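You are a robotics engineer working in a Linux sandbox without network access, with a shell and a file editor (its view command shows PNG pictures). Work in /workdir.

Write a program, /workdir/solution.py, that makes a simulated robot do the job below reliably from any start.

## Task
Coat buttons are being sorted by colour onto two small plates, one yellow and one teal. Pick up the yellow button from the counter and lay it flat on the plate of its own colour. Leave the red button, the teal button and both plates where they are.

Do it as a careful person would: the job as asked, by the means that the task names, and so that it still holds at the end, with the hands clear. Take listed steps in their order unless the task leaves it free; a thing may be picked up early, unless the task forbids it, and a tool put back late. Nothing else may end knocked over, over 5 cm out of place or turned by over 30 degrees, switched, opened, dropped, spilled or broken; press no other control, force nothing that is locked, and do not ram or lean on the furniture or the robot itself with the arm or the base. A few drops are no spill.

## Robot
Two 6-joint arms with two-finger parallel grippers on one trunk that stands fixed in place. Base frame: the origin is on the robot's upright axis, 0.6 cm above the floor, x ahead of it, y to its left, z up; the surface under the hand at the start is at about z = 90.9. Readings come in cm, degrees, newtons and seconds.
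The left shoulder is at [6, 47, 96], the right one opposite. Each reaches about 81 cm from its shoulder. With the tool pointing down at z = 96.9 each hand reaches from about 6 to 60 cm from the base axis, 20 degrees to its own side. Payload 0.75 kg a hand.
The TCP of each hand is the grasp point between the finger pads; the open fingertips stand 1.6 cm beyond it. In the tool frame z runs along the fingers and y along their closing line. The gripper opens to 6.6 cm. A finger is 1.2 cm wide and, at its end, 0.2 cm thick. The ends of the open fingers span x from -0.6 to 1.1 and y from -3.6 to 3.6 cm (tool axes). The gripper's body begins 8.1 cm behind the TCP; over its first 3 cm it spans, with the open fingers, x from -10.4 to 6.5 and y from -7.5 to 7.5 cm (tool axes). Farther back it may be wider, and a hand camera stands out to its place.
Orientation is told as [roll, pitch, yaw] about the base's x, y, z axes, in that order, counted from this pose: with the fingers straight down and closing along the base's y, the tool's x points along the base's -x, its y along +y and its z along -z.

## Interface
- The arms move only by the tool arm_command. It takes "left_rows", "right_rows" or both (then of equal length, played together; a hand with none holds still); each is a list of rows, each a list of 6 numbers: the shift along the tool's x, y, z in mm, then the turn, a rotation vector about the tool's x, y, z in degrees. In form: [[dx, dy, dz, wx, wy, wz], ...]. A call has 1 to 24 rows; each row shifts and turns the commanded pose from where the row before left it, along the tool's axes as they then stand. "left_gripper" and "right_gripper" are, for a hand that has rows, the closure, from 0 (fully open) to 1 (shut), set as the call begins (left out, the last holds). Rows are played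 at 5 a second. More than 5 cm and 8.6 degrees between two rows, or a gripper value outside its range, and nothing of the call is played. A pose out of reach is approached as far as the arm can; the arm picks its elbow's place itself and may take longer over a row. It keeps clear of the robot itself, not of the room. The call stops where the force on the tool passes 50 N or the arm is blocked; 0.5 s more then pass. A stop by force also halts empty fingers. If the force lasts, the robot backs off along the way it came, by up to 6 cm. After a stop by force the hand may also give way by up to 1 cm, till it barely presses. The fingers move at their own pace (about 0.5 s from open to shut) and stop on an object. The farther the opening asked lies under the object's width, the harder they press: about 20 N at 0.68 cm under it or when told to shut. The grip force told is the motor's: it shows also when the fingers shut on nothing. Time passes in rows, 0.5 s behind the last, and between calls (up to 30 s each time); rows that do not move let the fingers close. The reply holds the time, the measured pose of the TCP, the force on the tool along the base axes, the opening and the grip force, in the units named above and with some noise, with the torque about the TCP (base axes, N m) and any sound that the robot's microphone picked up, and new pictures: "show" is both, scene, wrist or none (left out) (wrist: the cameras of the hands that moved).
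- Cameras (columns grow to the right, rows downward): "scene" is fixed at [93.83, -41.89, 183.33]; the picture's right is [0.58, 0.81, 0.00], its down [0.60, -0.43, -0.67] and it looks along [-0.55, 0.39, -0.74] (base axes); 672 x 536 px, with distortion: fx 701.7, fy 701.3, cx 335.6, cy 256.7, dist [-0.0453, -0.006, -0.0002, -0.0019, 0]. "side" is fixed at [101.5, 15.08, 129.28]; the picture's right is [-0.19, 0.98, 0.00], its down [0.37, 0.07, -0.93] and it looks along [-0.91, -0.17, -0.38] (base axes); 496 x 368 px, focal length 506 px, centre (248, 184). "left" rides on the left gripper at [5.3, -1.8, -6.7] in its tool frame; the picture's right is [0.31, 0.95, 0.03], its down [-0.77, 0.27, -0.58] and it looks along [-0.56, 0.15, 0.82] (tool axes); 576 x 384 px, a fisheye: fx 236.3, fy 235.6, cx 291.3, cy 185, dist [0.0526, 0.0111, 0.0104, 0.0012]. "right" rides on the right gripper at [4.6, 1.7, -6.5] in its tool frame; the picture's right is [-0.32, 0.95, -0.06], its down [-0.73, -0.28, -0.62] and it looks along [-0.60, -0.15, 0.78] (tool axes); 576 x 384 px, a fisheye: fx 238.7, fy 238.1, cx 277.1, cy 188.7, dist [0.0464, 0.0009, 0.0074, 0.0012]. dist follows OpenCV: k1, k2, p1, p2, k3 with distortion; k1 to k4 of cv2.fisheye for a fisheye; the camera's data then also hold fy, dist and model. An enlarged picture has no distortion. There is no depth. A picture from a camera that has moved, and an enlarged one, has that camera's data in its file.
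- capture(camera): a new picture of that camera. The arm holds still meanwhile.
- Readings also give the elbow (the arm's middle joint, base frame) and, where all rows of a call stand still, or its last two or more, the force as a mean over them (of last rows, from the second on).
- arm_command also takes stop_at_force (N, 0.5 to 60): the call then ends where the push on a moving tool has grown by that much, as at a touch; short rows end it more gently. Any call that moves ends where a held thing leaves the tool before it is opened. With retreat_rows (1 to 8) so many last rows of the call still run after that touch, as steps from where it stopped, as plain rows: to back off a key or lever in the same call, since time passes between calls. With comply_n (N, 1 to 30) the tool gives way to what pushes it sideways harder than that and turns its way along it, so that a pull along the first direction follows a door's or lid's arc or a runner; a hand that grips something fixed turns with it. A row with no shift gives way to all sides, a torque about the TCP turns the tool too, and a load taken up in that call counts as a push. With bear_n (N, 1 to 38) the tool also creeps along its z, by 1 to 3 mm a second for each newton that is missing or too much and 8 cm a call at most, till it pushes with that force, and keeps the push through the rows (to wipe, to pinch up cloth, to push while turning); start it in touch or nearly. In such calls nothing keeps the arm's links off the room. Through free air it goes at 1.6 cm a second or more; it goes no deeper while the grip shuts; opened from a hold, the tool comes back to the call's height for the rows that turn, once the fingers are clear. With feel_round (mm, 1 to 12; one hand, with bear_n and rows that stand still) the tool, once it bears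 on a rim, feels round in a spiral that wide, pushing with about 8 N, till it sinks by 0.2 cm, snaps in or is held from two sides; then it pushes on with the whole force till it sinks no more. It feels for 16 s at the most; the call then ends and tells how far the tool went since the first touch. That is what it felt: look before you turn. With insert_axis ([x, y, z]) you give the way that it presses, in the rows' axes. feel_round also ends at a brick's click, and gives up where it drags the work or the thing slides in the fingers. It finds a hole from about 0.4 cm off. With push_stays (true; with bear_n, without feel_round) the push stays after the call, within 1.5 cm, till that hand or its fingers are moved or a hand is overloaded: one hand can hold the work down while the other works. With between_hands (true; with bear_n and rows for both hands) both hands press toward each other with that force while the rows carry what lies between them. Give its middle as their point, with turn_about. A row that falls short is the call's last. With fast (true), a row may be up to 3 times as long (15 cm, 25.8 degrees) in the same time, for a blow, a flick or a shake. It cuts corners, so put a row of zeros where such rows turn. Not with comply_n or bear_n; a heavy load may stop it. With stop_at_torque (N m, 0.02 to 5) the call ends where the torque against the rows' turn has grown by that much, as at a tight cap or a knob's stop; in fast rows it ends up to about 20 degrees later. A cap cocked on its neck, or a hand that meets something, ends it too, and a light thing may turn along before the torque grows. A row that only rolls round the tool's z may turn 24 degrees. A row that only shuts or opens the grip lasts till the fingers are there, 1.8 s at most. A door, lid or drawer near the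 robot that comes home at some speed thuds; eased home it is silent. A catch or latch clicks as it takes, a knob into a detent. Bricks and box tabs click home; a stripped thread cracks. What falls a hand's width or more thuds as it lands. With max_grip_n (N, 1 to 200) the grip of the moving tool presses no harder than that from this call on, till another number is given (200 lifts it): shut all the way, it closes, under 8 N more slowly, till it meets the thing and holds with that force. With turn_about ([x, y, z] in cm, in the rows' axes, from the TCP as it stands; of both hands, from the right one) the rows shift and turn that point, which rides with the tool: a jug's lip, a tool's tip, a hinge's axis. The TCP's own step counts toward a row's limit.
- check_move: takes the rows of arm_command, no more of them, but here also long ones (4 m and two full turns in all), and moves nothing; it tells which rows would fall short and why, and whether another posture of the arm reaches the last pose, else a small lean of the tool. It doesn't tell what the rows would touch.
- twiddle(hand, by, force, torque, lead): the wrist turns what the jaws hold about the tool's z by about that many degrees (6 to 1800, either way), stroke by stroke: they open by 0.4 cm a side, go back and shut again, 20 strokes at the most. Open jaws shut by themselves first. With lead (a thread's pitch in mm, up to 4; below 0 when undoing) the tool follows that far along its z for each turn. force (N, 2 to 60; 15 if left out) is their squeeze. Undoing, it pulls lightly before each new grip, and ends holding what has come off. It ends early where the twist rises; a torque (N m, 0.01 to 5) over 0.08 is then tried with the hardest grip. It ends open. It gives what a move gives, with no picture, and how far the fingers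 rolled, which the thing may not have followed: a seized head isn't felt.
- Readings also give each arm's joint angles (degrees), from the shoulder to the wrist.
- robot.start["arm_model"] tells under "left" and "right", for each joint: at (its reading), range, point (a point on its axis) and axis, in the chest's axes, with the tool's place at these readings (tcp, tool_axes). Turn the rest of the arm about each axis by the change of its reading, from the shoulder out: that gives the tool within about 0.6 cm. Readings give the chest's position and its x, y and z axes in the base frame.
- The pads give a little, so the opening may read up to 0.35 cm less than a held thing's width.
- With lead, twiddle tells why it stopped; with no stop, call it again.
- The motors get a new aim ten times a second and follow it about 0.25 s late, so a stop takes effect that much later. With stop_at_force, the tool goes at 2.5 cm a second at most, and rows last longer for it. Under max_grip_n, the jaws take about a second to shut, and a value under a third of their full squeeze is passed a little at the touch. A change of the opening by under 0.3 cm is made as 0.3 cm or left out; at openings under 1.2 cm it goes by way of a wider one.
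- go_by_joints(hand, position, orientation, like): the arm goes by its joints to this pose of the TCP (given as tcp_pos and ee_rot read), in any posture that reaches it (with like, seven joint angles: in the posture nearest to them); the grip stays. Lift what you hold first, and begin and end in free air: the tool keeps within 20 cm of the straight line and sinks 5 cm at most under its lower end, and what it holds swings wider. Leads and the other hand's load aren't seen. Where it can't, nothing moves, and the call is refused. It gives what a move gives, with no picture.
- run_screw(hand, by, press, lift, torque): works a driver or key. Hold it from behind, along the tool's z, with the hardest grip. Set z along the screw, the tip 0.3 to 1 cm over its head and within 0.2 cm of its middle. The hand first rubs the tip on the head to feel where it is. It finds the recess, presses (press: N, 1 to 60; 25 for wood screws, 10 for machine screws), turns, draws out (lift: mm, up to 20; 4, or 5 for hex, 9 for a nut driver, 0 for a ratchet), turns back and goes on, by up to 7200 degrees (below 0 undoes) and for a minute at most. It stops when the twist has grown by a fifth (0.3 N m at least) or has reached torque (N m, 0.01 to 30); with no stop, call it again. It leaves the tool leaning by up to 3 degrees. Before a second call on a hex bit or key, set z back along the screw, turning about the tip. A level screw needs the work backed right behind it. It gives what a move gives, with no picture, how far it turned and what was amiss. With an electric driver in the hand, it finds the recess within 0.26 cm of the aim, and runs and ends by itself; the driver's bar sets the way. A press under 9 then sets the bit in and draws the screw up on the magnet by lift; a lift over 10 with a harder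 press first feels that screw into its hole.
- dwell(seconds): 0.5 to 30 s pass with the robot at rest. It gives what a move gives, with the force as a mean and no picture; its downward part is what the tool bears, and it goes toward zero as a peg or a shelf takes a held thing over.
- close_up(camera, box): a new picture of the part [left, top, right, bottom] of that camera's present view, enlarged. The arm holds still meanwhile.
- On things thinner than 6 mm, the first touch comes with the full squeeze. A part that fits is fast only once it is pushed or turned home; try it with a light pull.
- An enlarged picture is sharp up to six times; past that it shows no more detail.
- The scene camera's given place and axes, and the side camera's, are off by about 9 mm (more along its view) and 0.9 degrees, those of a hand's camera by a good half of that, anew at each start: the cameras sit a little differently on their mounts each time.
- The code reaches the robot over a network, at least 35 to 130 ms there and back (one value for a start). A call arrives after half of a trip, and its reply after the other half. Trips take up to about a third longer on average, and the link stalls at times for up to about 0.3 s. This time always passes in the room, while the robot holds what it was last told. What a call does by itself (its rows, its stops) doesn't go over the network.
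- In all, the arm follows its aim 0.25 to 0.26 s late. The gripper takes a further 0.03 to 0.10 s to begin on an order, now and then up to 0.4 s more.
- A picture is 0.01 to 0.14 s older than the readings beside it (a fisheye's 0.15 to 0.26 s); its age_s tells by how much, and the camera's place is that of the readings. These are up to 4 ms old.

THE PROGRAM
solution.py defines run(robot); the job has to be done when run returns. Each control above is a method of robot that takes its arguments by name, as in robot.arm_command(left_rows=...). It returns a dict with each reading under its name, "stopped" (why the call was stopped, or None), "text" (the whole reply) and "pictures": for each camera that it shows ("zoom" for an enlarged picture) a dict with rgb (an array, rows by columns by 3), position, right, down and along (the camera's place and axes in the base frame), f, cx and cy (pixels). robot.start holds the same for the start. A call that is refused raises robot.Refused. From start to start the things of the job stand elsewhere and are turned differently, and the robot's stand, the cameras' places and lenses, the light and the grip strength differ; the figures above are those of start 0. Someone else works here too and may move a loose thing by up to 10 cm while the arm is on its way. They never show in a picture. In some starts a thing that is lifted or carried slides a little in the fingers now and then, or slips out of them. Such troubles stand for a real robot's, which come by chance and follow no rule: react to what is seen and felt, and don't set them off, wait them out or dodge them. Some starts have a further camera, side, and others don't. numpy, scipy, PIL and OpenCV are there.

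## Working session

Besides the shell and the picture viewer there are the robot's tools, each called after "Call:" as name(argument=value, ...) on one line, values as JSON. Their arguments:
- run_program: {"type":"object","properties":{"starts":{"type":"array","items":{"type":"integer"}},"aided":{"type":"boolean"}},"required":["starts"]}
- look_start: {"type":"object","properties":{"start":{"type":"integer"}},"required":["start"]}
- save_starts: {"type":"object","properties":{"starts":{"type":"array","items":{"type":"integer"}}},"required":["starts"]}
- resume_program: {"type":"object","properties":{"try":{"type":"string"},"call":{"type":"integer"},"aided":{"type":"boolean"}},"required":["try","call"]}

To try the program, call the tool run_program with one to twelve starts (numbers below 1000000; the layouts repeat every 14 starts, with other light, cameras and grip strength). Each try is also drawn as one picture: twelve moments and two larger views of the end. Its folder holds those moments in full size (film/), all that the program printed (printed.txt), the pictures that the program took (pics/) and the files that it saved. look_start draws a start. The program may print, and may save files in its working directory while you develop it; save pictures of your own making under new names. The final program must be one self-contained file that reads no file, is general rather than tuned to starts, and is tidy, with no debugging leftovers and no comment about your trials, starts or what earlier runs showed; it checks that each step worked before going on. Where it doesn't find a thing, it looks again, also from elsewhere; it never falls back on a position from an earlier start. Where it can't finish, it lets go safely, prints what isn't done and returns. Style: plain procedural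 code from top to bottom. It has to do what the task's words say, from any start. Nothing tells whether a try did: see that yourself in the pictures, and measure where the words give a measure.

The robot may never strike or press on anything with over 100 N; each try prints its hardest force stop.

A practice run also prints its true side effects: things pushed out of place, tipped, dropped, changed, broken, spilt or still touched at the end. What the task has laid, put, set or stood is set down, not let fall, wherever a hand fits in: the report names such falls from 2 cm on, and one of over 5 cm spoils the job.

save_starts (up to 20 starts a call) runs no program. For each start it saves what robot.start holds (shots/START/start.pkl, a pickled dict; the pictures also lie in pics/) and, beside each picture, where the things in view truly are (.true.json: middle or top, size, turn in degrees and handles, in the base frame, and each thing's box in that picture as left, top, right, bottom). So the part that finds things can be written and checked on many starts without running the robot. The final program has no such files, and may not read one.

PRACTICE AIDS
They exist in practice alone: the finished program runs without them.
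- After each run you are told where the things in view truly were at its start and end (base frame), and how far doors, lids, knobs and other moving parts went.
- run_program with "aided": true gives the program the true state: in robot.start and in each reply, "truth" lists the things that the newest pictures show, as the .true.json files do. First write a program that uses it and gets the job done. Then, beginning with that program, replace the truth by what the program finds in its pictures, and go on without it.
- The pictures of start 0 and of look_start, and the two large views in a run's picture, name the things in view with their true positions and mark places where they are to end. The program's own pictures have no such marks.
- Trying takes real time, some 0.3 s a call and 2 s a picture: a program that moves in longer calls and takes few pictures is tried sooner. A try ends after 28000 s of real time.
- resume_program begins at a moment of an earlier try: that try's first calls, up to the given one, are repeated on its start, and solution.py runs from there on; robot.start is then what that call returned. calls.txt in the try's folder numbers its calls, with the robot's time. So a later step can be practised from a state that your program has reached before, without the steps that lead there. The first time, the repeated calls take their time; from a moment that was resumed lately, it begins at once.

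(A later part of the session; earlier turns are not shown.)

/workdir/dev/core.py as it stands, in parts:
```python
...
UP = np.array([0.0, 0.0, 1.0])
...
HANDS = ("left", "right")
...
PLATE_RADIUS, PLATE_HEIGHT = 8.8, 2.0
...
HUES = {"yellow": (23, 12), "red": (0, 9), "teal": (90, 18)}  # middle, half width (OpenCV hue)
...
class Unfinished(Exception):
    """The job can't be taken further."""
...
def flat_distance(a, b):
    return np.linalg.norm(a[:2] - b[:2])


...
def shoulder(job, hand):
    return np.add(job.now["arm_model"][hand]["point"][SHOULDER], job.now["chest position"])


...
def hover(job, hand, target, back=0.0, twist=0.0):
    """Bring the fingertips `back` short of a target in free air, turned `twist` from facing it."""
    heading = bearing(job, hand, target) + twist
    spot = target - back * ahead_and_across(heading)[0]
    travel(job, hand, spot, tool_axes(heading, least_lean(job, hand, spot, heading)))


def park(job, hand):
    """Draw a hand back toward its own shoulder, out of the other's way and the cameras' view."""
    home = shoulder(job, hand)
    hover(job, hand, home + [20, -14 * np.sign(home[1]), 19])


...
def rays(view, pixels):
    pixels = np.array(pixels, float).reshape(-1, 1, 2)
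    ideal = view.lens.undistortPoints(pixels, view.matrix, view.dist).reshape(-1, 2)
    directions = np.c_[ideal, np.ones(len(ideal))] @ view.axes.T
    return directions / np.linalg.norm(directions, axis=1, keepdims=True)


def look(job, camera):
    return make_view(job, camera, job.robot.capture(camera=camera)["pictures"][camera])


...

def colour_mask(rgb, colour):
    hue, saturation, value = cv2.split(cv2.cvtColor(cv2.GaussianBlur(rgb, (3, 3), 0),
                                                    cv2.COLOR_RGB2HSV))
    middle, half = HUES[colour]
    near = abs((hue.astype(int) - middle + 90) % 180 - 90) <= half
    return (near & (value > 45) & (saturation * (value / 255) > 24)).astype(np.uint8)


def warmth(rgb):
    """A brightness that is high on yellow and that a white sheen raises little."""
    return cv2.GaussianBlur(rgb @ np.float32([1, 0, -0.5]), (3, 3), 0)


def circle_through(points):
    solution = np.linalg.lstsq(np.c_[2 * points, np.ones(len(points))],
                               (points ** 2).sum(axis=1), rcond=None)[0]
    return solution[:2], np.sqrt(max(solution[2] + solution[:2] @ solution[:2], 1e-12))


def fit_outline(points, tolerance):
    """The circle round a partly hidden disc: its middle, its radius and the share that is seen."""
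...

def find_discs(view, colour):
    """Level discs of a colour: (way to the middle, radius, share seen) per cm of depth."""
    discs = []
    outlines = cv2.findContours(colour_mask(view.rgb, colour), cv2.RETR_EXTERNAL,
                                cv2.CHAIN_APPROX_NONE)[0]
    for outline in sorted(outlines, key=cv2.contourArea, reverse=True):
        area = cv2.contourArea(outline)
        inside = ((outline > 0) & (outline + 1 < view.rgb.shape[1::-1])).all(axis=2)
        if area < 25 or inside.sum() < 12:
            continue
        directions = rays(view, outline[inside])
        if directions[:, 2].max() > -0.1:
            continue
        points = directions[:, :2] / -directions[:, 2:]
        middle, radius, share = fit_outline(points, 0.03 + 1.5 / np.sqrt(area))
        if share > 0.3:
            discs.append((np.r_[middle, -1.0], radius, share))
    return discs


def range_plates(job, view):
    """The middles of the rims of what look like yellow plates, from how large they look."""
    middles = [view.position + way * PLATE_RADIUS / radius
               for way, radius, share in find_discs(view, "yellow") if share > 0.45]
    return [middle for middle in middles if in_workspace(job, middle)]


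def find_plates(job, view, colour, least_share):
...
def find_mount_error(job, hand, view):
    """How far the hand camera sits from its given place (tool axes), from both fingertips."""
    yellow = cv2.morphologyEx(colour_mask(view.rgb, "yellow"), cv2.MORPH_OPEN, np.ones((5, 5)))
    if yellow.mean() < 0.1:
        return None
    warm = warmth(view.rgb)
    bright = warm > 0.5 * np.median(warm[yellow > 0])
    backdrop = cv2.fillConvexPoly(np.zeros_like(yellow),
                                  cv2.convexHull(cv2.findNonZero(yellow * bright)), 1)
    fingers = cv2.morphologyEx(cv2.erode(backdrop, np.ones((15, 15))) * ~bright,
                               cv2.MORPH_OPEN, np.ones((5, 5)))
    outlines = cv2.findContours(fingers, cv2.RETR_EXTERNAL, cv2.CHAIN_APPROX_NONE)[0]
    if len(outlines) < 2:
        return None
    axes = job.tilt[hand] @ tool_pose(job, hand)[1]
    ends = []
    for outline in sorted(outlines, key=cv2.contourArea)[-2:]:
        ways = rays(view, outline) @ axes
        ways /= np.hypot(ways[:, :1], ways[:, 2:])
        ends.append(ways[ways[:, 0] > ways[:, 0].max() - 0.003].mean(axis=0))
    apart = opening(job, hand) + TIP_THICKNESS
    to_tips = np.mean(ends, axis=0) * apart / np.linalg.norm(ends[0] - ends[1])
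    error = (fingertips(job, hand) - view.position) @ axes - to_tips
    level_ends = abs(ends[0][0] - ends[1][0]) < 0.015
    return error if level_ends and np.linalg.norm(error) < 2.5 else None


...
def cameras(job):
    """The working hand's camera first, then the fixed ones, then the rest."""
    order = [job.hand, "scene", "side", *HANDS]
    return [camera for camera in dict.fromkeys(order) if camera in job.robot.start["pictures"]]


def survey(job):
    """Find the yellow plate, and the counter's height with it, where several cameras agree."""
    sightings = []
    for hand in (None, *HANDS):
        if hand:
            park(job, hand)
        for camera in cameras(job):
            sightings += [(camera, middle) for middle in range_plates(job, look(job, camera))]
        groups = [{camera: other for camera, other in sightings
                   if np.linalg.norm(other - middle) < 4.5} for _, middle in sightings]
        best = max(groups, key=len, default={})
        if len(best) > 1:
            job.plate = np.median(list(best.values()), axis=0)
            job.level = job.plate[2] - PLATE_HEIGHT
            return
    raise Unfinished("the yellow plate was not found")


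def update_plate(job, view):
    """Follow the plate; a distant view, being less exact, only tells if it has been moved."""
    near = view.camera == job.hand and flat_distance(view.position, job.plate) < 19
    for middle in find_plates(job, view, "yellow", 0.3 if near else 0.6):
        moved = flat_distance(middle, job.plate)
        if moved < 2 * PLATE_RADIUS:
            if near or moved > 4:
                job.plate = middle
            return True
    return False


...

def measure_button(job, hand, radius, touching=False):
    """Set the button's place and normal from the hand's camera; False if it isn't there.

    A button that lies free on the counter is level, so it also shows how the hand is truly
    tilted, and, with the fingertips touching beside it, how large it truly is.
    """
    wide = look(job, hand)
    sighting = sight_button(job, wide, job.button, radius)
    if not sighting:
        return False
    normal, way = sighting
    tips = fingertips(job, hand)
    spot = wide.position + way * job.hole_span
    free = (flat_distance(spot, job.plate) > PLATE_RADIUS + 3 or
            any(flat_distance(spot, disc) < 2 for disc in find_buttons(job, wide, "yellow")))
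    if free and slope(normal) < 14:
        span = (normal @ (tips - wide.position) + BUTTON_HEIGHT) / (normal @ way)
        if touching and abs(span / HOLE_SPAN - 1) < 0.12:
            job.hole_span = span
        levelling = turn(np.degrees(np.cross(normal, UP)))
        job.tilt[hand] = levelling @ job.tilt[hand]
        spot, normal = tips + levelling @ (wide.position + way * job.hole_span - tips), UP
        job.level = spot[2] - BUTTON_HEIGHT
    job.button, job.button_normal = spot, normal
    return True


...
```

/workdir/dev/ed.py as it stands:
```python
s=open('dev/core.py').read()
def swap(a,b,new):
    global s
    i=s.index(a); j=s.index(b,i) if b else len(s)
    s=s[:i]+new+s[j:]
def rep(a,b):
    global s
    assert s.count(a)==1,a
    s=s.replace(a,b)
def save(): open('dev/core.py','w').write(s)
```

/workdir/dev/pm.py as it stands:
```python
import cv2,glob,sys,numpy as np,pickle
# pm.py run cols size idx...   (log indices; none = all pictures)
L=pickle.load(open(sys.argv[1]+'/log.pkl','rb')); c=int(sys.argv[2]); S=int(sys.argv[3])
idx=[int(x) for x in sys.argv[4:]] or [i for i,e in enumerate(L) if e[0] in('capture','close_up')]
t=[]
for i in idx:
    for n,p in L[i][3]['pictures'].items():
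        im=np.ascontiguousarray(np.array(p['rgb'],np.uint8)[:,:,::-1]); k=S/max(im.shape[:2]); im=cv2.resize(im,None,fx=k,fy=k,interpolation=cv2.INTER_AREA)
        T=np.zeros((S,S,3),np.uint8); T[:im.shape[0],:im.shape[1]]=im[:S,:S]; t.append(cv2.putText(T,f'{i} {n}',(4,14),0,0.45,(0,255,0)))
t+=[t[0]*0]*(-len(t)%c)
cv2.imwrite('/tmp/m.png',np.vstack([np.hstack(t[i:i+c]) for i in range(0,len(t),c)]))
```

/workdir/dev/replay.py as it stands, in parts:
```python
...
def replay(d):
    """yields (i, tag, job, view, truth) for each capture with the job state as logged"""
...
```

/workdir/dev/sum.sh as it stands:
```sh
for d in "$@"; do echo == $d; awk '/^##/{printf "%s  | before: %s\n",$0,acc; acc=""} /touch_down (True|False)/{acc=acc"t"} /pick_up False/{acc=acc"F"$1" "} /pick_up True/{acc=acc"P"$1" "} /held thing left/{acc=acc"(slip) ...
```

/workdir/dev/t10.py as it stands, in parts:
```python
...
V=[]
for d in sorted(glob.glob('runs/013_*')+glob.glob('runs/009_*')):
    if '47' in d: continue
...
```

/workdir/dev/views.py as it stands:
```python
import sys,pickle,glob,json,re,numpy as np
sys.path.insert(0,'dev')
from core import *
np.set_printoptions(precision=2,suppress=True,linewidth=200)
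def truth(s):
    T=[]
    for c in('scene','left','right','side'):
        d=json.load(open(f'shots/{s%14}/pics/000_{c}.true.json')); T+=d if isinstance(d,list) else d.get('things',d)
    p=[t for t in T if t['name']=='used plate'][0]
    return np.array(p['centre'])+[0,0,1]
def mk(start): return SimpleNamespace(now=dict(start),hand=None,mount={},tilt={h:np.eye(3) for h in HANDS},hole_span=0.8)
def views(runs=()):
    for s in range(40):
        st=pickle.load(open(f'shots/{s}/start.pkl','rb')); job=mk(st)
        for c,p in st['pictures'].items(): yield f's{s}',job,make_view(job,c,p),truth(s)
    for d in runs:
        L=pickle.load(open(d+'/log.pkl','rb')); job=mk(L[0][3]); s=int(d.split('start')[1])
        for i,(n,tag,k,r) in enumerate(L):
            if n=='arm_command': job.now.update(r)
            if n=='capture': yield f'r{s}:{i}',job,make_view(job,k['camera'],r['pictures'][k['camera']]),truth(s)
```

Call:
run_program(starts=[68,69,70,71,72,73,74,75,76,77,78,79])

```text
start 68: the program ran to its end; ended at 63 s after 62 calls; force stops 0; side effects: none; picture: runs/014_start68/film.png
truly, at the start (base frame, cm): coat button middle [38.1, 1.6, 91.1], turned -37.0 degrees; used plate middle [54.0, 6.7, 91.9], turned -82.0 degrees; coat button middle [43.0, -6.2, 91.1], turned 87.0 degrees; dishwasher program dial middle [32.8, 16.5, 79.7], turned to 0.0 degrees (shut 0.0, open 240.0); small plate middle [58.6, 28.1, 91.9], turned 87.0 degrees; coat button middle [58.6, 28.1, 91.6], turned 87.0 degrees; slow cooker dial middle [39.9, 48.9, 96.9], turned to 0.0 degrees (shut 0.0, open 150.0)
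truly, at the end (base frame, cm): coat button middle [54.1, 7.0, 91.6], turned -22.0 degrees; used plate middle [54.2, 7.0, 91.9], turned -82.0 degrees; small plate middle [58.6, 28.1, 91.9], turned 87.0 degrees; coat button middle [58.6, 28.1, 91.6], turned 87.0 degrees; coat button middle [43.0, -6.2, 91.1], turned 87.0 degrees; slow cooker dial middle [39.9, 48.9, 96.9], turned to 0.0 degrees (shut 0.0, open 150.0); slow cooker lid middle [54.3, 53.4, 111.5], turned -73.0 degrees; slow cooker middle [54.2, 53.3, 100.2], turned -73.0 degrees
truly, parts that move: dishwasher program dial turns from 0 (shut) to 240 (open) degrees: 0 at the start, 0 to 0 on the way, 0 at the end; slow cooker dial turns from 0 (shut) to 150 (open) degrees: 0 at the start, 0 to 0 on the way, 0 at the end
The yellow button lies flat on the yellow plate.

start 69: the program ran to its end; ended at 63 s after 59 calls; force stops 0; side effects: none; picture: runs/014_start69/film.png
truly, at the start (base frame, cm): coat button middle [32.5, 24.1, 92.0], turned 36.0 degrees; used plate middle [48.3, 10.5, 92.8], turned 84.0 degrees; slow cooker dial middle [35.0, 52.7, 97.8], turned to 0.0 degrees (shut 0.0, open 150.0); small plate middle [54.5, 32.8, 92.8], turned 90.0 degrees; coat button middle [54.5, 32.8, 92.5], turned 90.0 degrees; slow cooker lid middle [49.1, 57.8, 112.4], turned -70.0 degrees; dishwasher program dial middle [29.2, 20.1, 80.5], turned to 0.0 degrees (shut 0.0, open 240.0); slow cooker middle [49.0, 57.8, 101.1], turned -70.0 degrees; faucet spout middle [70.4, -46.1, 112.4], turned to 0.0 degrees (shut -20.0, open 95.0); coat button middle [40.4, -2.1, 92.0], turned 90.0 degrees; dishcloth middle [71.0, -40.1, 100.8], its own corners [[71.6, -45.9, 95.4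], [71.4, -35.1, 95.7], [70.8, -34.9, 95.9], [71.5, -45.4, 96.1]], 15% lying open
truly, at the end (base frame, cm): coat button middle [48.4, 10.2, 92.5], turned 38.0 degrees; used plate middle [48.2, 10.1, 92.8], turned 85.0 degrees; coat button middle [40.4, -2.1, 92.0], turned 90.0 degrees; small plate middle [54.5, 32.8, 92.8], turned 90.0 degrees; coat button middle [54.5, 32.8, 92.5], turned 90.0 degrees; slow cooker dial middle [35.0, 52.7, 97.8], turned to 0.0 degrees (shut 0.0, open 150.0); faucet spout middle [70.4, -46.1, 112.4], turned to 0.0 degrees (shut -20.0, open 95.0); slow cooker lid middle [49.1, 57.8, 112.4], turned -70.0 degrees; slow cooker middle [49.0, 57.8, 101.1], turned -70.0 degrees; dishcloth middle [71.0, -40.1, 100.8], its own corners [[71.6, -45.9, 95.4], [71.4, -35.1, 95.7], [70.8, -34.9, 95.9], [71.5, -45.4, 96.1]], 15% lying open
truly, parts that move: slow cooker dial turns from 0 (shut) to 150 (open) degrees: 0 at the start, 0 to 0 on the way, 0 at the end; dishwasher program dial turns from 0 (shut) to 240 (open) degrees: 0 at the start, 0 to 0 on the way, 0 at the end; faucet spout turns from -20 (shut) to 95 (open) degrees: 0 at the start, 0 to 0 on the way, 0 at the end
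The yellow button lies flat on the yellow plate.

start 70: the program ran to its end; ended at 85 s after 87 calls; force stops 0; side effects: none; picture: runs/014_start70/film.png
truly, at the start (base frame, cm): coat button middle [33.1, 7.6, 91.1], turned 29.0 degrees; used plate middle [47.1, 3.1, 91.9], turned 3.0 degrees; coat button middle [40.6, -9.0, 91.1], turned 95.0 degrees; small plate middle [51.4, 27.1, 91.9], turned 95.0 degrees; coat button middle [51.4, 27.1, 91.6], turned 95.0 degrees; slow cooker dial middle [30.1, 45.2, 96.9], turned to 0.0 degrees (shut 0.0, open 150.0); slow cooker lid middle [43.7, 51.5, 111.5], turned -65.0 degrees; dishwasher program dial middle [27.4, 12.1, 79.6], turned to 0.0 degrees (shut 0.0, open 240.0); slow cooker middle [43.6, 51.5, 100.2], turned -65.0 degrees
truly, at the end (base frame, cm): coat button middle [47.2, 2.8, 91.6], turned 32.0 degrees; used plate middle [47.0, 3.0, 91.9], turned 4.0 degrees; coat button middle [40.6, -9.0, 91.1], turned 95.0 degrees; small plate middle [51.4, 27.1, 91.9], turned 95.0 degrees; coat button middle [51.4, 27.1, 91.6], turned 95.0 degrees; dishwasher program dial middle [27.4, 12.1, 79.6], turned to 0.0 degrees (shut 0.0, open 240.0); slow cooker dial middle [30.1, 45.2, 96.9], turned to 0.0 degrees (shut 0.0, open 150.0); slow cooker lid middle [43.7, 51.5, 111.5], turned -65.0 degrees; slow cooker middle [43.6, 51.5, 100.2], turned -65.0 degrees
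truly, parts that move: slow cooker dial turns from 0 (shut) to 150 (open) degrees: 0 at the start, 0 to 0 on the way, 0 at the end; dishwasher program dial turns from 0 (shut) to 240 (open) degrees: 0 at the start, 0 to 0 on the way, 0 at the end
The yellow button lies flat on the yellow plate.

start 71: the program ran to its end; ended at 64 s after 57 calls; force stops 0; side effects: coat button was let fall 2 cm into its place; picture: runs/014_start71/film.png
truly, at the start (base frame, cm): coat button middle [32.7, 14.3, 92.6], turned 50.0 degrees; used plate middle [50.5, 7.4, 93.4], turned -87.0 degrees; coat button middle [40.6, -6.3, 92.6], turned 88.0 degrees; slow cooker dial middle [36.9, 48.7, 98.4], turned to 0.0 degrees (shut 0.0, open 150.0); small plate middle [55.8, 28.2, 93.4], turned 88.0 degrees; coat button middle [55.8, 28.2, 93.1], turned 88.0 degrees; dishwasher program dial middle [30.1, 16.3, 81.1], turned to 0.0 degrees (shut 0.0, open 240.0); slow cooker lid middle [51.2, 53.4, 113.0], turned -72.0 degrees; slow cooker middle [51.1, 53.4, 101.7], turned -72.0 degrees
truly, at the end (base frame, cm): coat button middle [49.8, 7.2, 93.1], turned 50.0 degrees; used plate middle [50.5, 7.4, 93.4], turned -87.0 degrees; small plate middle [55.8, 28.2, 93.4], turned 88.0 degrees; coat button middle [55.8, 28.2, 93.1], turned 88.0 degrees; coat button middle [40.6, -6.3, 92.6], turned 88.0 degrees; dishwasher program dial middle [30.1, 16.3, 81.1], turned to 0.0 degrees (shut 0.0, open 240.0); slow cooker dial middle [36.9, 48.7, 98.4], turned to 0.0 degrees (shut 0.0, open 150.0); slow cooker lid middle [51.2, 53.4, 113.0], turned -72.0 degrees; slow cooker middle [51.1, 53.4, 101.7], turned -72.0 degrees
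truly, parts that move: slow cooker dial turns from 0 (shut) to 150 (open) degrees: 0 at the start, 0 to 0 on the way, 0 at the end; dishwasher program dial turns from 0 (shut) to 240 (open) degrees: 0 at the start, 0 to 0 on the way, 0 at the end
The yellow button lies flat on the yellow plate.

start 72: the program ran to its end; ended at 12 s after 13 calls; force stops 0; side effects: none; picture: runs/014_start72/film.png
truly, at the start (base frame, cm): coat button middle [38.8, 0.9, 91.1], turned -142.0 degrees; used plate middle [52.4, 11.3, 91.9], turned 116.0 degrees; coat button middle [42.7, -3.3, 91.1], turned 95.0 degrees; dishwasher program dial middle [29.5, 17.8, 79.7], turned to 0.0 degrees (shut 0.0, open 240.0); dishwasher start button middle [33.0, -10.0, 79.1], slid to -0.0 (shut 0.0, open 0.2); small plate middle [53.4, 32.9, 91.9], turned 95.0 degrees; coat button middle [53.4, 32.9, 91.6], turned 95.0 degrees; slow cooker dial middle [32.0, 50.8, 96.9], turned to 0.0 degrees (shut 0.0, open 150.0); slow cooker lid middle [45.5, 57.3, 111.5], turned -65.0 degrees; slow cooker middle [45.5, 57.2, 100.2], turned -65.0 degrees
truly, at the end (base frame, cm): coat button middle [38.8, 0.9, 91.1], turned -142.0 degrees; used plate middle [52.4, 11.3, 91.9], turned 116.0 degrees; slow cooker dial middle [32.0, 50.8, 96.9], turned to 0.0 degrees (shut 0.0, open 150.0); slow cooker lid middle [45.5, 57.3, 111.5], turned -65.0 degrees; slow cooker middle [45.5, 57.2, 100.2], turned -65.0 degrees; small plate middle [53.4, 32.9, 91.9], turned 95.0 degrees; coat button middle [53.4, 32.9, 91.6], turned 95.0 degrees; coat button middle [42.7, -3.3, 91.1], turned 95.0 degrees; dishwasher start button middle [33.0, -10.0, 79.1], slid to -0.0 (shut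 0.0, open 0.2)
truly, parts that move: dishwasher program dial turns from 0 (shut) to 240 (open) degrees: 0 at the start, 0 to 0 on the way, 0 at the end; dishwasher start button slides from 0 (shut) to 2 (open) mm: -0 at the start, -0 to -0 on the way, -0 at the end; slow cooker dial turns from 0 (shut) to 150 (open) degrees: 0 at the start, 0 to 0 on the way, 0 at the end
Not done: the yellow button is not laid on the yellow plate (the yellow plate was not found).

start 73: the program ran to its end; ended at 66 s after 60 calls; force stops 0; side effects: none; picture: runs/014_start73/film.png
truly, at the start (base frame, cm): coat button middle [34.0, 19.8, 91.3], turned -165.0 degrees; used plate middle [50.4, 5.1, 92.1], turned 87.0 degrees; coat button middle [39.6, -5.8, 91.3], turned 87.0 degrees; small plate middle [55.3, 28.5, 92.1], turned 87.0 degrees; coat button middle [55.3, 28.5, 91.8], turned 87.0 degrees; slow cooker dial middle [36.7, 49.3, 97.0], turned to 0.0 degrees (shut 0.0, open 150.0); slow cooker lid middle [51.1, 53.7, 111.7], turned -73.0 degrees; slow cooker middle [51.0, 53.7, 100.4], turned -73.0 degrees
truly, at the end (base frame, cm): coat button middle [50.8, 5.0, 91.8], turned -166.0 degrees; used plate middle [50.6, 5.4, 92.1], turned 87.0 degrees; coat button middle [39.6, -5.8, 91.3], turned 87.0 degrees; small plate middle [55.3, 28.5, 92.1], turned 87.0 degrees; coat button middle [55.3, 28.5, 91.8], turned 87.0 degrees; slow cooker dial middle [36.7, 49.3, 97.0], turned to 0.0 degrees (shut 0.0, open 150.0); slow cooker lid middle [51.1, 53.7, 111.7], turned -73.0 degrees; slow cooker middle [51.0, 53.7, 100.4], turned -73.0 degrees
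truly, parts that move: slow cooker dial turns from 0 (shut) to 150 (open) degrees: 0 at the start, 0 to 0 on the way, 0 at the end
The yellow button lies flat on the yellow plate.

start 74: the program ran to its end; ended at 63 s after 55 calls; force stops 0; side effects: none; picture: runs/014_start74/film.png
truly, at the start (base frame, cm): coat button middle [33.3, 9.4, 91.2], turned 31.0 degrees; used plate middle [48.1, 8.6, 92.0], turned -98.0 degrees; coat button middle [42.3, -4.9, 91.2], turned 91.0 degrees; slow cooker dial middle [35.5, 49.8, 97.0], turned to 0.0 degrees (shut 0.0, open 150.0); slow cooker lid middle [49.5, 55.2, 111.6], turned -69.0 degrees; small plate middle [55.6, 30.4, 92.0], turned 91.0 degrees; coat button middle [55.6, 30.4, 91.7], turned 91.0 degrees; slow cooker middle [49.5, 55.2, 100.3], turned -69.0 degrees; dishwasher program dial middle [30.6, 17.0, 79.7], turned to 0.0 degrees (shut 0.0, open 240.0)
truly, at the end (base frame, cm): coat button middle [48.3, 8.5, 91.7], turned 42.0 degrees; used plate middle [48.2, 8.6, 92.0], turned -98.0 degrees; coat button middle [42.3, -4.9, 91.2], turned 91.0 degrees; small plate middle [55.6, 30.4, 92.0], turned 91.0 degrees; coat button middle [55.6, 30.4, 91.7], turned 91.0 degrees; slow cooker dial middle [35.5, 49.8, 97.0], turned to 0.0 degrees (shut 0.0, open 150.0); slow cooker lid middle [49.5, 55.2, 111.6], turned -69.0 degrees; slow cooker middle [49.5, 55.2, 100.3], turned -69.0 degrees
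truly, parts that move: slow cooker dial turns from 0 (shut) to 150 (open) degrees: 0 at the start, 0 to 0 on the way, 0 at the end; dishwasher program dial turns from 0 (shut) to 240 (open) degrees: 0 at the start, 0 to 0 on the way, 0 at the end
The yellow button lies flat on the yellow plate.

start 75: the program ran to its end; ended at 68 s after 69 calls; force stops 0; side effects: none; picture: runs/014_start75/film.png
truly, at the start (base frame, cm): coat button middle [33.4, -1.0, 90.8], turned -104.0 degrees; used plate middle [45.0, 11.4, 91.6], turned -94.0 degrees; coat button middle [38.4, -3.9, 90.8], turned 87.0 degrees; small plate middle [54.1, 30.3, 91.6], turned 87.0 degrees; coat button middle [54.1, 30.3, 91.3], turned 87.0 degrees; slow cooker dial middle [35.5, 51.1, 96.6], turned to 0.0 degrees (shut 0.0, open 150.0); slow cooker lid middle [49.8, 55.6, 111.2], turned -73.0 degrees; slow cooker middle [49.7, 55.6, 99.9], turned -73.0 degrees
truly, at the end (base frame, cm): coat button middle [45.1, 11.2, 91.3], turned -89.0 degrees; used plate middle [45.0, 11.4, 91.6], turned -94.0 degrees; small plate middle [54.1, 30.3, 91.6], turned 87.0 degrees; coat button middle [54.1, 30.3, 91.3], turned 87.0 degrees; coat button middle [38.4, -3.9, 90.8], turned 87.0 degrees; slow cooker dial middle [35.5, 51.1, 96.6], turned to 0.0 degrees (shut 0.0, open 150.0); slow cooker lid middle [49.8, 55.6, 111.2], turned -73.0 degrees; slow cooker middle [49.7, 55.6, 99.9], turned -73.0 degrees; faucet spout middle [66.5, -49.2, 111.2], turned to 0.0 degrees (shut -20.0, open 95.0)
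truly, parts that move: slow cooker dial turns from 0 (shut) to 150 (open) degrees: 0 at the start, 0 to 0 on the way, 0 at the end; faucet spout turns from -20 (shut) to 95 (open) degrees: 0 at the start, 0 to 0 on the way, 0 at the end
The yellow button lies flat on the yellow plate.

start 76: the program ran to its end; ended at 68 s after 60 calls; force stops 0; side effects: none; picture: runs/014_start76/film.png
truly, at the start (base frame, cm): coat button middle [38.7, -2.7, 92.4], turned 149.0 degrees; used plate middle [50.4, 1.8, 93.2], turned -86.0 degrees; coat button middle [41.7, -9.2, 92.4], turned 91.0 degrees; small plate middle [55.1, 26.0, 93.2], turned 91.0 degrees; coat button middle [55.1, 26.0, 92.9], turned 91.0 degrees; slow cooker dial middle [35.2, 45.6, 98.2], turned to 0.0 degrees (shut 0.0, open 150.0); slow cooker lid middle [49.2, 50.9, 112.8], turned -69.0 degrees; slow cooker middle [49.1, 50.9, 101.5], turned -69.0 degrees
truly, at the end (base frame, cm): coat button middle [50.1, 2.1, 92.9], turned 159.0 degrees; used plate middle [50.5, 1.7, 93.2], turned -86.0 degrees; coat button middle [41.7, -9.2, 92.4], turned 91.0 degrees; small plate middle [55.1, 26.0, 93.2], turned 91.0 degrees; coat button middle [55.1, 26.0, 92.9], turned 91.0 degrees; dishwasher program dial middle [30.1, 12.8, 80.9], turned to 0.0 degrees (shut 0.0, open 240.0); slow cooker dial middle [35.2, 45.6, 98.2], turned to 0.0 degrees (shut 0.0, open 150.0); slow cooker lid middle [49.2, 50.9, 112.8], turned -69.0 degrees; slow cooker middle [49.1, 50.9, 101.5], turned -69.0 degrees
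truly, parts that move: slow cooker dial turns from 0 (shut) to 150 (open) degrees: 0 at the start, 0 to 0 on the way, 0 at the end; dishwasher program dial turns from 0 (shut) to 240 (open) degrees: 0 at the start, 0 to 0 on the way, 0 at the end
The yellow button lies flat on the yellow plate.

start 77: the program ran to its end; ended at 8 s after 11 calls; force stops 0; side effects: none; picture: runs/014_start77/film.png
truly, at the start (base frame, cm): coat button middle [34.5, 12.6, 92.7], turned 38.0 degrees; used plate middle [50.2, 12.4, 93.5], turned 5.0 degrees; small plate middle [50.4, 39.5, 93.5], turned 96.0 degrees; coat button middle [50.4, 39.5, 93.2], turned 96.0 degrees; slow cooker dial middle [28.7, 57.1, 98.4], turned to 0.0 degrees (shut 0.0, open 150.0); dishwasher program dial middle [26.7, 24.0, 81.2], turned to 0.0 degrees (shut 0.0, open 240.0); coat button middle [40.3, 3.2, 92.7], turned 96.0 degrees; slow cooker lid middle [42.2, 63.7, 113.1], turned -64.0 degrees; slow cooker middle [42.1, 63.7, 101.8], turned -64.0 degrees
truly, at the end (base frame, cm): coat button middle [34.5, 12.6, 92.7], turned 38.0 degrees; used plate middle [50.2, 12.4, 93.5], turned 5.0 degrees; slow cooker dial middle [28.7, 57.1, 98.4], turned to 0.0 degrees (shut 0.0, open 150.0); small plate middle [50.4, 39.5, 93.5], turned 96.0 degrees; coat button middle [50.4, 39.5, 93.2], turned 96.0 degrees; slow cooker lid middle [42.2, 63.7, 113.1], turned -64.0 degrees; dishwasher program dial middle [26.7, 24.0, 81.2], turned to 0.0 degrees (shut 0.0, open 240.0); slow cooker middle [42.1, 63.7, 101.8], turned -64.0 degrees; coat button middle [40.3, 3.2, 92.7], turned 96.0 degrees
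truly, parts that move: slow cooker dial turns from 0 (shut) to 150 (open) degrees: 0 at the start, 0 to 0 on the way, 0 at the end; dishwasher program dial turns from 0 (shut) to 240 (open) degrees: 0 at the start, 0 to 0 on the way, 0 at the end
Not done: the yellow button is not laid on the yellow plate (the yellow plate was not found).

start 78: the program ran to its end; ended at 58 s after 52 calls; force stops 0; side effects: coat button was let fall 3 cm into its place; picture: runs/014_start78/film.png
truly, at the start (base frame, cm): coat button middle [35.4, 16.1, 91.5], turned 9.0 degrees; used plate middle [48.9, 10.1, 92.3], turned 93.0 degrees; coat button middle [39.8, -5.5, 91.5], turned 93.0 degrees; slow cooker dial middle [30.9, 48.9, 97.3], turned to 0.0 degrees (shut 0.0, open 150.0); slow cooker lid middle [44.7, 54.9, 111.9], turned -67.0 degrees; small plate middle [51.7, 30.3, 92.3], turned 93.0 degrees; coat button middle [51.7, 30.3, 92.0], turned 93.0 degrees; slow cooker middle [44.6, 54.9, 100.6], turned -67.0 degrees
truly, at the end (base frame, cm): coat button middle [46.0, 11.5, 92.0], turned 11.0 degrees; used plate middle [48.9, 10.1, 92.3], turned 93.0 degrees; small plate middle [51.7, 30.3, 92.3], turned 93.0 degrees; coat button middle [51.7, 30.3, 92.0], turned 93.0 degrees; coat button middle [39.8, -5.5, 91.5], turned 93.0 degrees; dishwasher program dial middle [27.2, 16.0, 80.1], turned to 0.0 degrees (shut 0.0, open 240.0); slow cooker dial middle [30.9, 48.9, 97.3], turned to 0.0 degrees (shut 0.0, open 150.0); slow cooker lid middle [44.7, 54.9, 111.9], turned -67.0 degrees; slow cooker middle [44.6, 54.9, 100.6], turned -67.0 degrees
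truly, parts that move: slow cooker dial turns from 0 (shut) to 150 (open) degrees: 0 at the start, 0 to 0 on the way, 0 at the end; dishwasher program dial turns from 0 (shut) to 240 (open) degrees: 0 at the start, 0 to 0 on the way, 0 at the end
The yellow button lies flat on the yellow plate.

start 79: the program ran to its end; ended at 118 s after 99 calls; force stops 0; side effects: none; picture: runs/014_start79/film.png
truly, at the start (base frame, cm): coat button middle [36.0, 10.1, 92.6], turned -38.0 degrees; used plate middle [49.3, -5.5, 93.4], turned -1.0 degrees; coat button middle [37.9, -13.3, 92.6], turned 87.0 degrees; small plate middle [53.5, 21.0, 93.4], turned 87.0 degrees; coat button middle [53.5, 21.0, 93.1], turned 87.0 degrees; slow cooker dial middle [34.8, 41.7, 98.4], turned to 0.0 degrees (shut 0.0, open 150.0); slow cooker lid middle [49.1, 46.2, 113.0], turned -73.0 degrees; slow cooker middle [49.1, 46.2, 101.7], turned -73.0 degrees
truly, at the end (base frame, cm): coat button middle [49.3, -5.2, 93.1], turned -73.0 degrees; used plate middle [49.3, -5.5, 93.4], turned -1.0 degrees; coat button middle [37.9, -13.3, 92.6], turned 87.0 degrees; slow cooker dial middle [34.8, 41.7, 98.4], turned to 0.0 degrees (shut 0.0, open 150.0); slow cooker lid middle [49.1, 46.2, 113.0], turned -73.0 degrees; slow cooker middle [49.1, 46.2, 101.7], turned -73.0 degrees; small plate middle [53.5, 21.0, 93.4], turned 87.0 degrees; coat button middle [53.5, 21.0, 93.1], turned 87.0 degrees; dish soap bottle middle [72.4, -40.2, 107.0], turned -69.0 degrees; lid middle [72.4, -40.2, 120.7], turned -69.0 degrees
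truly, parts that move: slow cooker dial turns from 0 (shut) to 150 (open) degrees: 0 at the start, 0 to 0 on the way, 0 at the end
The yellow button lies flat on the yellow plate.
```

```bash
cd /workdir && bash dev/sum.sh runs/014_* | paste - - ; for s in 71 78; do sed -n '/pick_up True/,/lay_down/p' runs/014_start$s/log.txt | cut -c1-170; done; cat > dev/t12.py <<'E'
from replay import *
for d in sys.argv[1:]:
    for i,tag,job,v,T in replay(d):
        if 'survey' not in tag: continue
        depth=v.position[2]-T[2]
        print(d[-2:],i,v.camera,['r%.1f sh%.2f %s'%(r*depth,sh,v.position+way*8.8/r-T) for way,r,sh in find_discs(v,'yellow') if flat_distance(v.position+way*depth,T)<15 and r*depth>2.5])
E
python3 dev/t12.py runs/014_start72 runs/014_start77; python3 dev/pm.py runs/014_start72 3 500 11 12 13; cp /tmp/m.png /tmp/m1.png;  python3 dev/pm.py runs/014_start77 3 500 9 10 11; python3 -c "
import cv2,numpy as np
cv2.imwrite('/tmp/m.png',np.vstack([cv2.imread('/tmp/m1.png')[:400],cv2.imread('/tmp/m.png')[:400]]))"
```

```text
== runs/014_start68	tP37 t
== runs/014_start69	tP36 t
== runs/014_start70	tmmF36 tP62 t
== runs/014_start71	tP41 (slip)
== runs/014_start72	== runs/014_start73
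tP35 t	== runs/014_start74
tP32 t	== runs/014_start75
mF21 tP47 t	== runs/014_start76
tP38 t	== runs/014_start77
== runs/014_start78	tP39 (slip)
== runs/014_start79	tP33 (slip)tP76 t
 41 pick_up True 
 42 update_plate False left [49.54  7.23 95.41]
 43 update_plate True scene [49.54  7.23 95.41]
   . 44 travel      l t48 [36.22 12.71 95.74] [-0.3, -7.0, -49.2] Fz -5.2 w 2.11 32.9  
   . 45 travel      l t50 [40.75 10.94 95.78] [-0.1, -8.8, -47.2] Fz -5.8 w 2.11 33.1  
   . 46 travel      l t52 [44.92  9.23 95.56] [-0.9, -10.3, -44.4] Fz -6.8 w 2.11 33.0  
   . 47 travel      l t55 [49.21  7.37 95.82] [-0.7, -11.8, -42.4] Fz -6.7 w 0.0 25.8 stopped in row 9 (left hand): the held thing left the tool; the commanded pose is no
 47 lay_down None 
 39 pick_up True 
 40 update_plate True left [48.72 11.46 93.25]
   . 41 travel      l t47 [39.13 15.06 94.53] [-5.1, -5.0, -44.1] Fz -4.4 w 2.2 33.2  
   . 42 travel      l t49 [43.21 13.48 94.98] [-5.0, -4.4, -41.6] Fz 3.8 w 0.0 25.6 stopped in row 6 (left hand): the held thing left the tool; the commanded pose is now 
 42 lay_down None 
72 1 scene ['r8.8 sh1.00 [1.67 0.18 0.03]']
72 2 left ['r10.1 sh0.67 [-1.99 -0.28  2.91]']
72 3 right []
72 6 scene ['r8.8 sh1.00 [1.66 0.18 0.02]']
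72 7 left ['r9.8 sh1.00 [-1.11  2.39  3.14]']
72 8 right []
72 11 scene ['r8.8 sh1.00 [1.67 0.19 0.04]']
72 12 left ['r9.9 sh0.80 [-1.23  2.66  3.32]']
72 13 right []
77 1 scene ['r8.9 sh1.00 [-1.04  0.79  0.75]']
77 2 left []
77 3 right []
77 5 scene ['r8.9 sh1.00 [-1.08  0.79  0.8 ]']
77 6 left []
77 7 right []
77 9 scene ['r8.9 sh1.00 [-1.07  0.79  0.79]']
77 10 left []
77 11 right []
```

View /tmp/m.png

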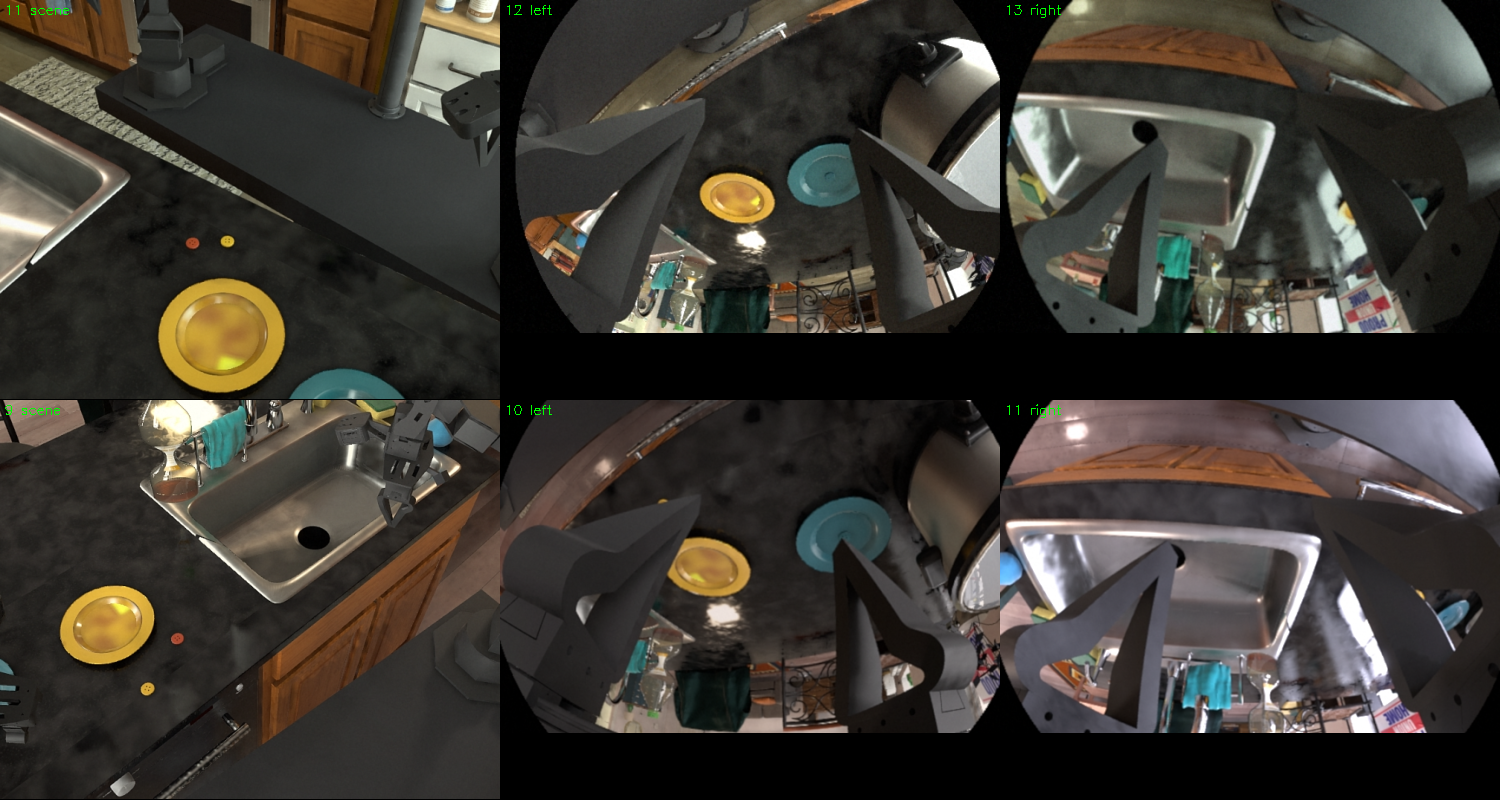

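```bash
cd /workdir && cp dev/core.py dev/core_v4.py && cat > /tmp/e.py <<'E'
import sys; sys.path.insert(0,'dev')
from ed import *
swap('def colour_mask','def warmth','''def colour_mask(rgb, colour, least_saturation=0):
    hue, saturation, value = cv2.split(cv2.cvtColor(cv2.GaussianBlur(rgb, (3, 3), 0),
                                                    cv2.COLOR_RGB2HSV))
    middle, half = HUES[colour]
    near = abs((hue.astype(int) - middle + 90) % 180 - 90) <= half
    coloured = (saturation >= least_saturation) & (saturation * (value / 255) > 24)
    return (near & coloured & (value > 45)).astype(np.uint8)


''')
swap('def find_discs','def range_plates','''def find_discs(view, colour):
    """Level discs of a colour: (way to the middle, radius, share seen) per cm of depth.

    Sheen pales a plate, while a lamp's reflection beside it is pale too, so both a loose and a
    strict mask are tried. The disc that is seen best comes first.
    """
    outlines = [outline for least_saturation in (0, 110) for outline in cv2.findContours(
        colour_mask(view.rgb, colour, least_saturation), cv2.RETR_EXTERNAL, cv2.CHAIN_APPROX_NONE)[0]]
    fits = []
    for outline in outlines:
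        area = cv2.contourArea(outline)
        inside = ((outline > 0) & (outline + 1 < view.rgb.shape[1::-1])).all(axis=2)
        if area < 25 or inside.sum() < 12:
            continue
        directions = rays(view, outline[inside])
        if directions[:, 2].max() < -0.1:
            points = directions[:, :2] / -directions[:, 2:]
            fits.append(fit_outline(points, 0.03 + 1.5 / np.sqrt(area)))
    discs = []
    for middle, radius, share in sorted(fits, key=lambda fit: -fit[2]):
        if share > 0.3 and all(flat_distance(middle, way) + abs(radius - size) > 0.2 * radius
                               for way, size, _ in discs):
            discs.append((np.r_[middle, -1.0], radius, share))
    return discs


''')
save()
E
python3 /tmp/e.py; cat > dev/t13.py <<'E'
from replay import *
import core, core_v4, time
from multiprocessing import Pool
V=[(n,v,T) for n,job,v,T in views()]
for d in sorted(glob.glob('runs/01[34]_*')+glob.glob('runs/009_*')):
    for i,tag,job,v,T in replay(d):
        if 'measure_button' not in tag and not('47' in d and i>20): V.append((d[-2:]+':%d'%i,v,T))
def one(k):
    n,v,T=V[k]; o=[]
    for m in(core_v4,core):
        e=[np.nan]*3; depth=v.position[2]-T[2]+.3
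        for way,r,s in m.find_discs(v,'yellow'):
            if 0.75<r*depth/8.8<1.3 and flat_distance(v.position+way*depth,T)<12: e=[np.linalg.norm(v.position+way*8.8/r-T),flat_distance(v.position+way*depth,T),s]; break
        o.append(e)
    return o
R=np.array(Pool().map(one,range(len(V))))
cam=np.array([v.camera if v.camera not in HANDS else 'near' if flat_distance(v.position,T)<19 else 'far' for n,v,T in V])
for c in('scene','side','near','far'):
    for k in(0,1):
        X=R[cam==c,k]; print(c,k,len(X),'miss',np.isnan(X[:,0]).sum(),'mean',np.nanmean(X,0),'p95',np.nanpercentile(X,95,axis=0),'max',np.nanmax(X,0))
E
time python3 dev/t13.py; nproc
```

```text
scene 0 139 miss 0 mean [1.93 1.4  0.97] p95 [3.3  2.71 1.  ] max [13.05  3.3   1.  ]
scene 1 139 miss 0 mean [1.94 1.4  0.97] p95 [3.3  2.71 1.  ] max [13.05  3.3   1.  ]
side 0 55 miss 5 mean [2.21 1.04 0.96] p95 [4.48 2.11 1.  ] max [21.87  3.19  1.  ]
side 1 55 miss 3 mean [2.25 1.04 0.96] p95 [4.39 2.08 1.  ] max [21.87  3.19  1.  ]
near 0 143 miss 2 mean [0.69 0.55 0.68] p95 [1.35 1.32 0.87] max [1.7  1.64 0.93]
near 1 143 miss 2 mean [0.69 0.55 0.69] p95 [1.35 1.32 0.87] max [1.7  1.62 0.93]
far 0 219 miss 82 mean [2.1  1.67 0.54] p95 [4.43 3.64 0.88] max [5.65 4.45 1.  ]
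far 1 219 miss 78 mean [2.1  1.7  0.54] p95 [4.44 3.72 0.89] max [5.41 4.62 1.  ]
2
real	0m44.685s
user	1m24.039s
sys	0m0.622s
```

```bash
cd /workdir && for d in runs/011* runs/012*; do echo $d picks $(grep -c "pick_up True" $d/log.txt) slips $(grep -c "held thing left" $d/log.txt); done; cat > /tmp/e.py <<'E'
import sys; sys.path.insert(0,'dev')
from ed import *
swap('def survey','def update_plate','''def survey(job):
    """Find the yellow plate, and the counter's height with it, where two viewpoints agree."""
    sightings = []
    for back in (None, 12, 3, 20, 8):
        if back:
            guess = sightings[-1][1] if sightings else np.add(job.now["chest position"], [45, 0, 0])
            hand, other = sorted(HANDS, key=lambda side: flat_distance(shoulder(job, side), guess))
            park(job, other)
            hover(job, hand, guess + 14 * UP, back)
        for camera in cameras(job):
            view = look(job, camera)
            sightings += [(view.position, middle) for middle in range_plates(job, view)]
        pairs = [(one, two) for (here, one), (there, two) in combinations(sightings, 2)
                 if np.linalg.norm(here - there) > 4 and np.linalg.norm(one - two) < 4.5]
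        if pairs:
            job.plate = np.median(np.concatenate(pairs), axis=0)
            job.level = job.plate[2] - PLATE_HEIGHT
            return
    raise Unfinished("the yellow plate was not found")


''')
rep('''    outlines = [outline for least_saturation in (0, 110) for outline in cv2.findContours(
        colour_mask(view.rgb, colour, least_saturation), cv2.RETR_EXTERNAL, cv2.CHAIN_APPROX_NONE)[0]]
    fits = []
    for outline in outlines:
''','''    loose, strict = colour_mask(view.rgb, colour), colour_mask(view.rgb, colour, 110)
    fits = []
    for outline in (*find_outlines(loose), *find_outlines(strict)):
''')
rep('''    outlines = cv2.findContours(fingers, cv2.RETR_EXTERNAL, cv2.CHAIN_APPROX_NONE)[0]
''','''    outlines = find_outlines(fingers)
''')
rep('''def circle_through''','''def find_outlines(mask):
    return cv2.findContours(mask, cv2.RETR_EXTERNAL, cv2.CHAIN_APPROX_NONE)[0]


def circle_through''')
save()
E
python3 /tmp/e.py; python3 dev/lint.py dev/core.py; cat dev/core.py dev/tail_noside.py > solution.py && python3 -c "import solution"; grep -E "measure_button|touch_down (True|False)|plan_grip|pick_up|held|spot_button|choose|mount" runs/014_start79/log.txt | cut -c1-150
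```

```text
runs/011_start47 picks 0 slips 0
runs/011_start54 picks 0 slips 0
runs/011_start7 picks 0 slips 0
runs/012_start47 picks 11 slips 0
runs/012_start54 picks 10 slips 0
runs/012_start7 picks 3 slips 0
dups []
unused ['run']
undefined give_up reason
undefined run reason
long [] 815
  5 spot_button [35.08  9.71 92.5 ] scene
  7 choose_hand None left
 12 find_mount_error [ 0.4   0.16 -0.3 ] 
 16 measure_button True btn [35.98 10.   93.08] miss [ 1.55 -0.5  -6.21] tilt [-1.53  5.13  0.  ] span 0.800 slope 0.0 r 21.8 roll -4.6
 17 plan_grip (np.float64(-50.98883830616781), 18) 
 20 measure_button True btn [35.76  9.66 93.21] miss [-0.1  -0.43 -3.65] tilt [-1.1   3.75  0.  ] span 0.800 slope 0.0 r 21.7 roll 1.0
 29 touch_down True expected 92.81 got 92.57
 31 measure_button True btn [35.83  9.56 92.97] miss [ 0.1  -0.07  0.  ] tilt [-1.    3.98  0.01] span 0.813 slope 0.0 r 21.6 roll 0.9
 33 pick_up True 
   . 36 travel      l t40 [38.9   6.38 95.8 ] [5.0, -24.3, -53.2] Fz -3.7 w 0.0 17.0 stopped in row 6 (left hand): the held thing left the tool; the c
 40 spot_button [38.57  6.65 92.97] left
 43 choose_hand None right
 49 find_mount_error [ 0.41  0.1  -0.64] 
 54 measure_button True btn [38.43  6.92 92.97] miss [ 0.6   1.51 -7.2 ] tilt [0. 0. 0.] span 0.813 slope 0.0 r 16.5 roll -0.4
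 55 plan_grip (np.float64(58.97588005734768), 21) 
 58 measure_button True btn [38.4   6.89 92.97] miss [-0.16  0.26 -3.55] tilt [0. 0. 0.] span 0.813 slope 0.0 r 15.7 roll -0.2
 71 touch_down True expected 92.57 got 92.31
 73 measure_button True btn [38.47  6.98 92.71] miss [0.06 0.07 0.  ] tilt [0. 0. 0.] span 0.849 slope 0.0 r 15.7 roll 0.4
 76 pick_up True 
 89 touch_down True expected 92.81 got 92.85
 93 spot_button [48.96 -5.3  93.31] right
 93 choose_hand None right
 97 measure_button True btn [48.96 -5.26 93.31] miss [ 0.91  0.92 -6.68] tilt [0. 0. 0.] span 0.849 slope 0.0 r 0.3 roll 0.0
```

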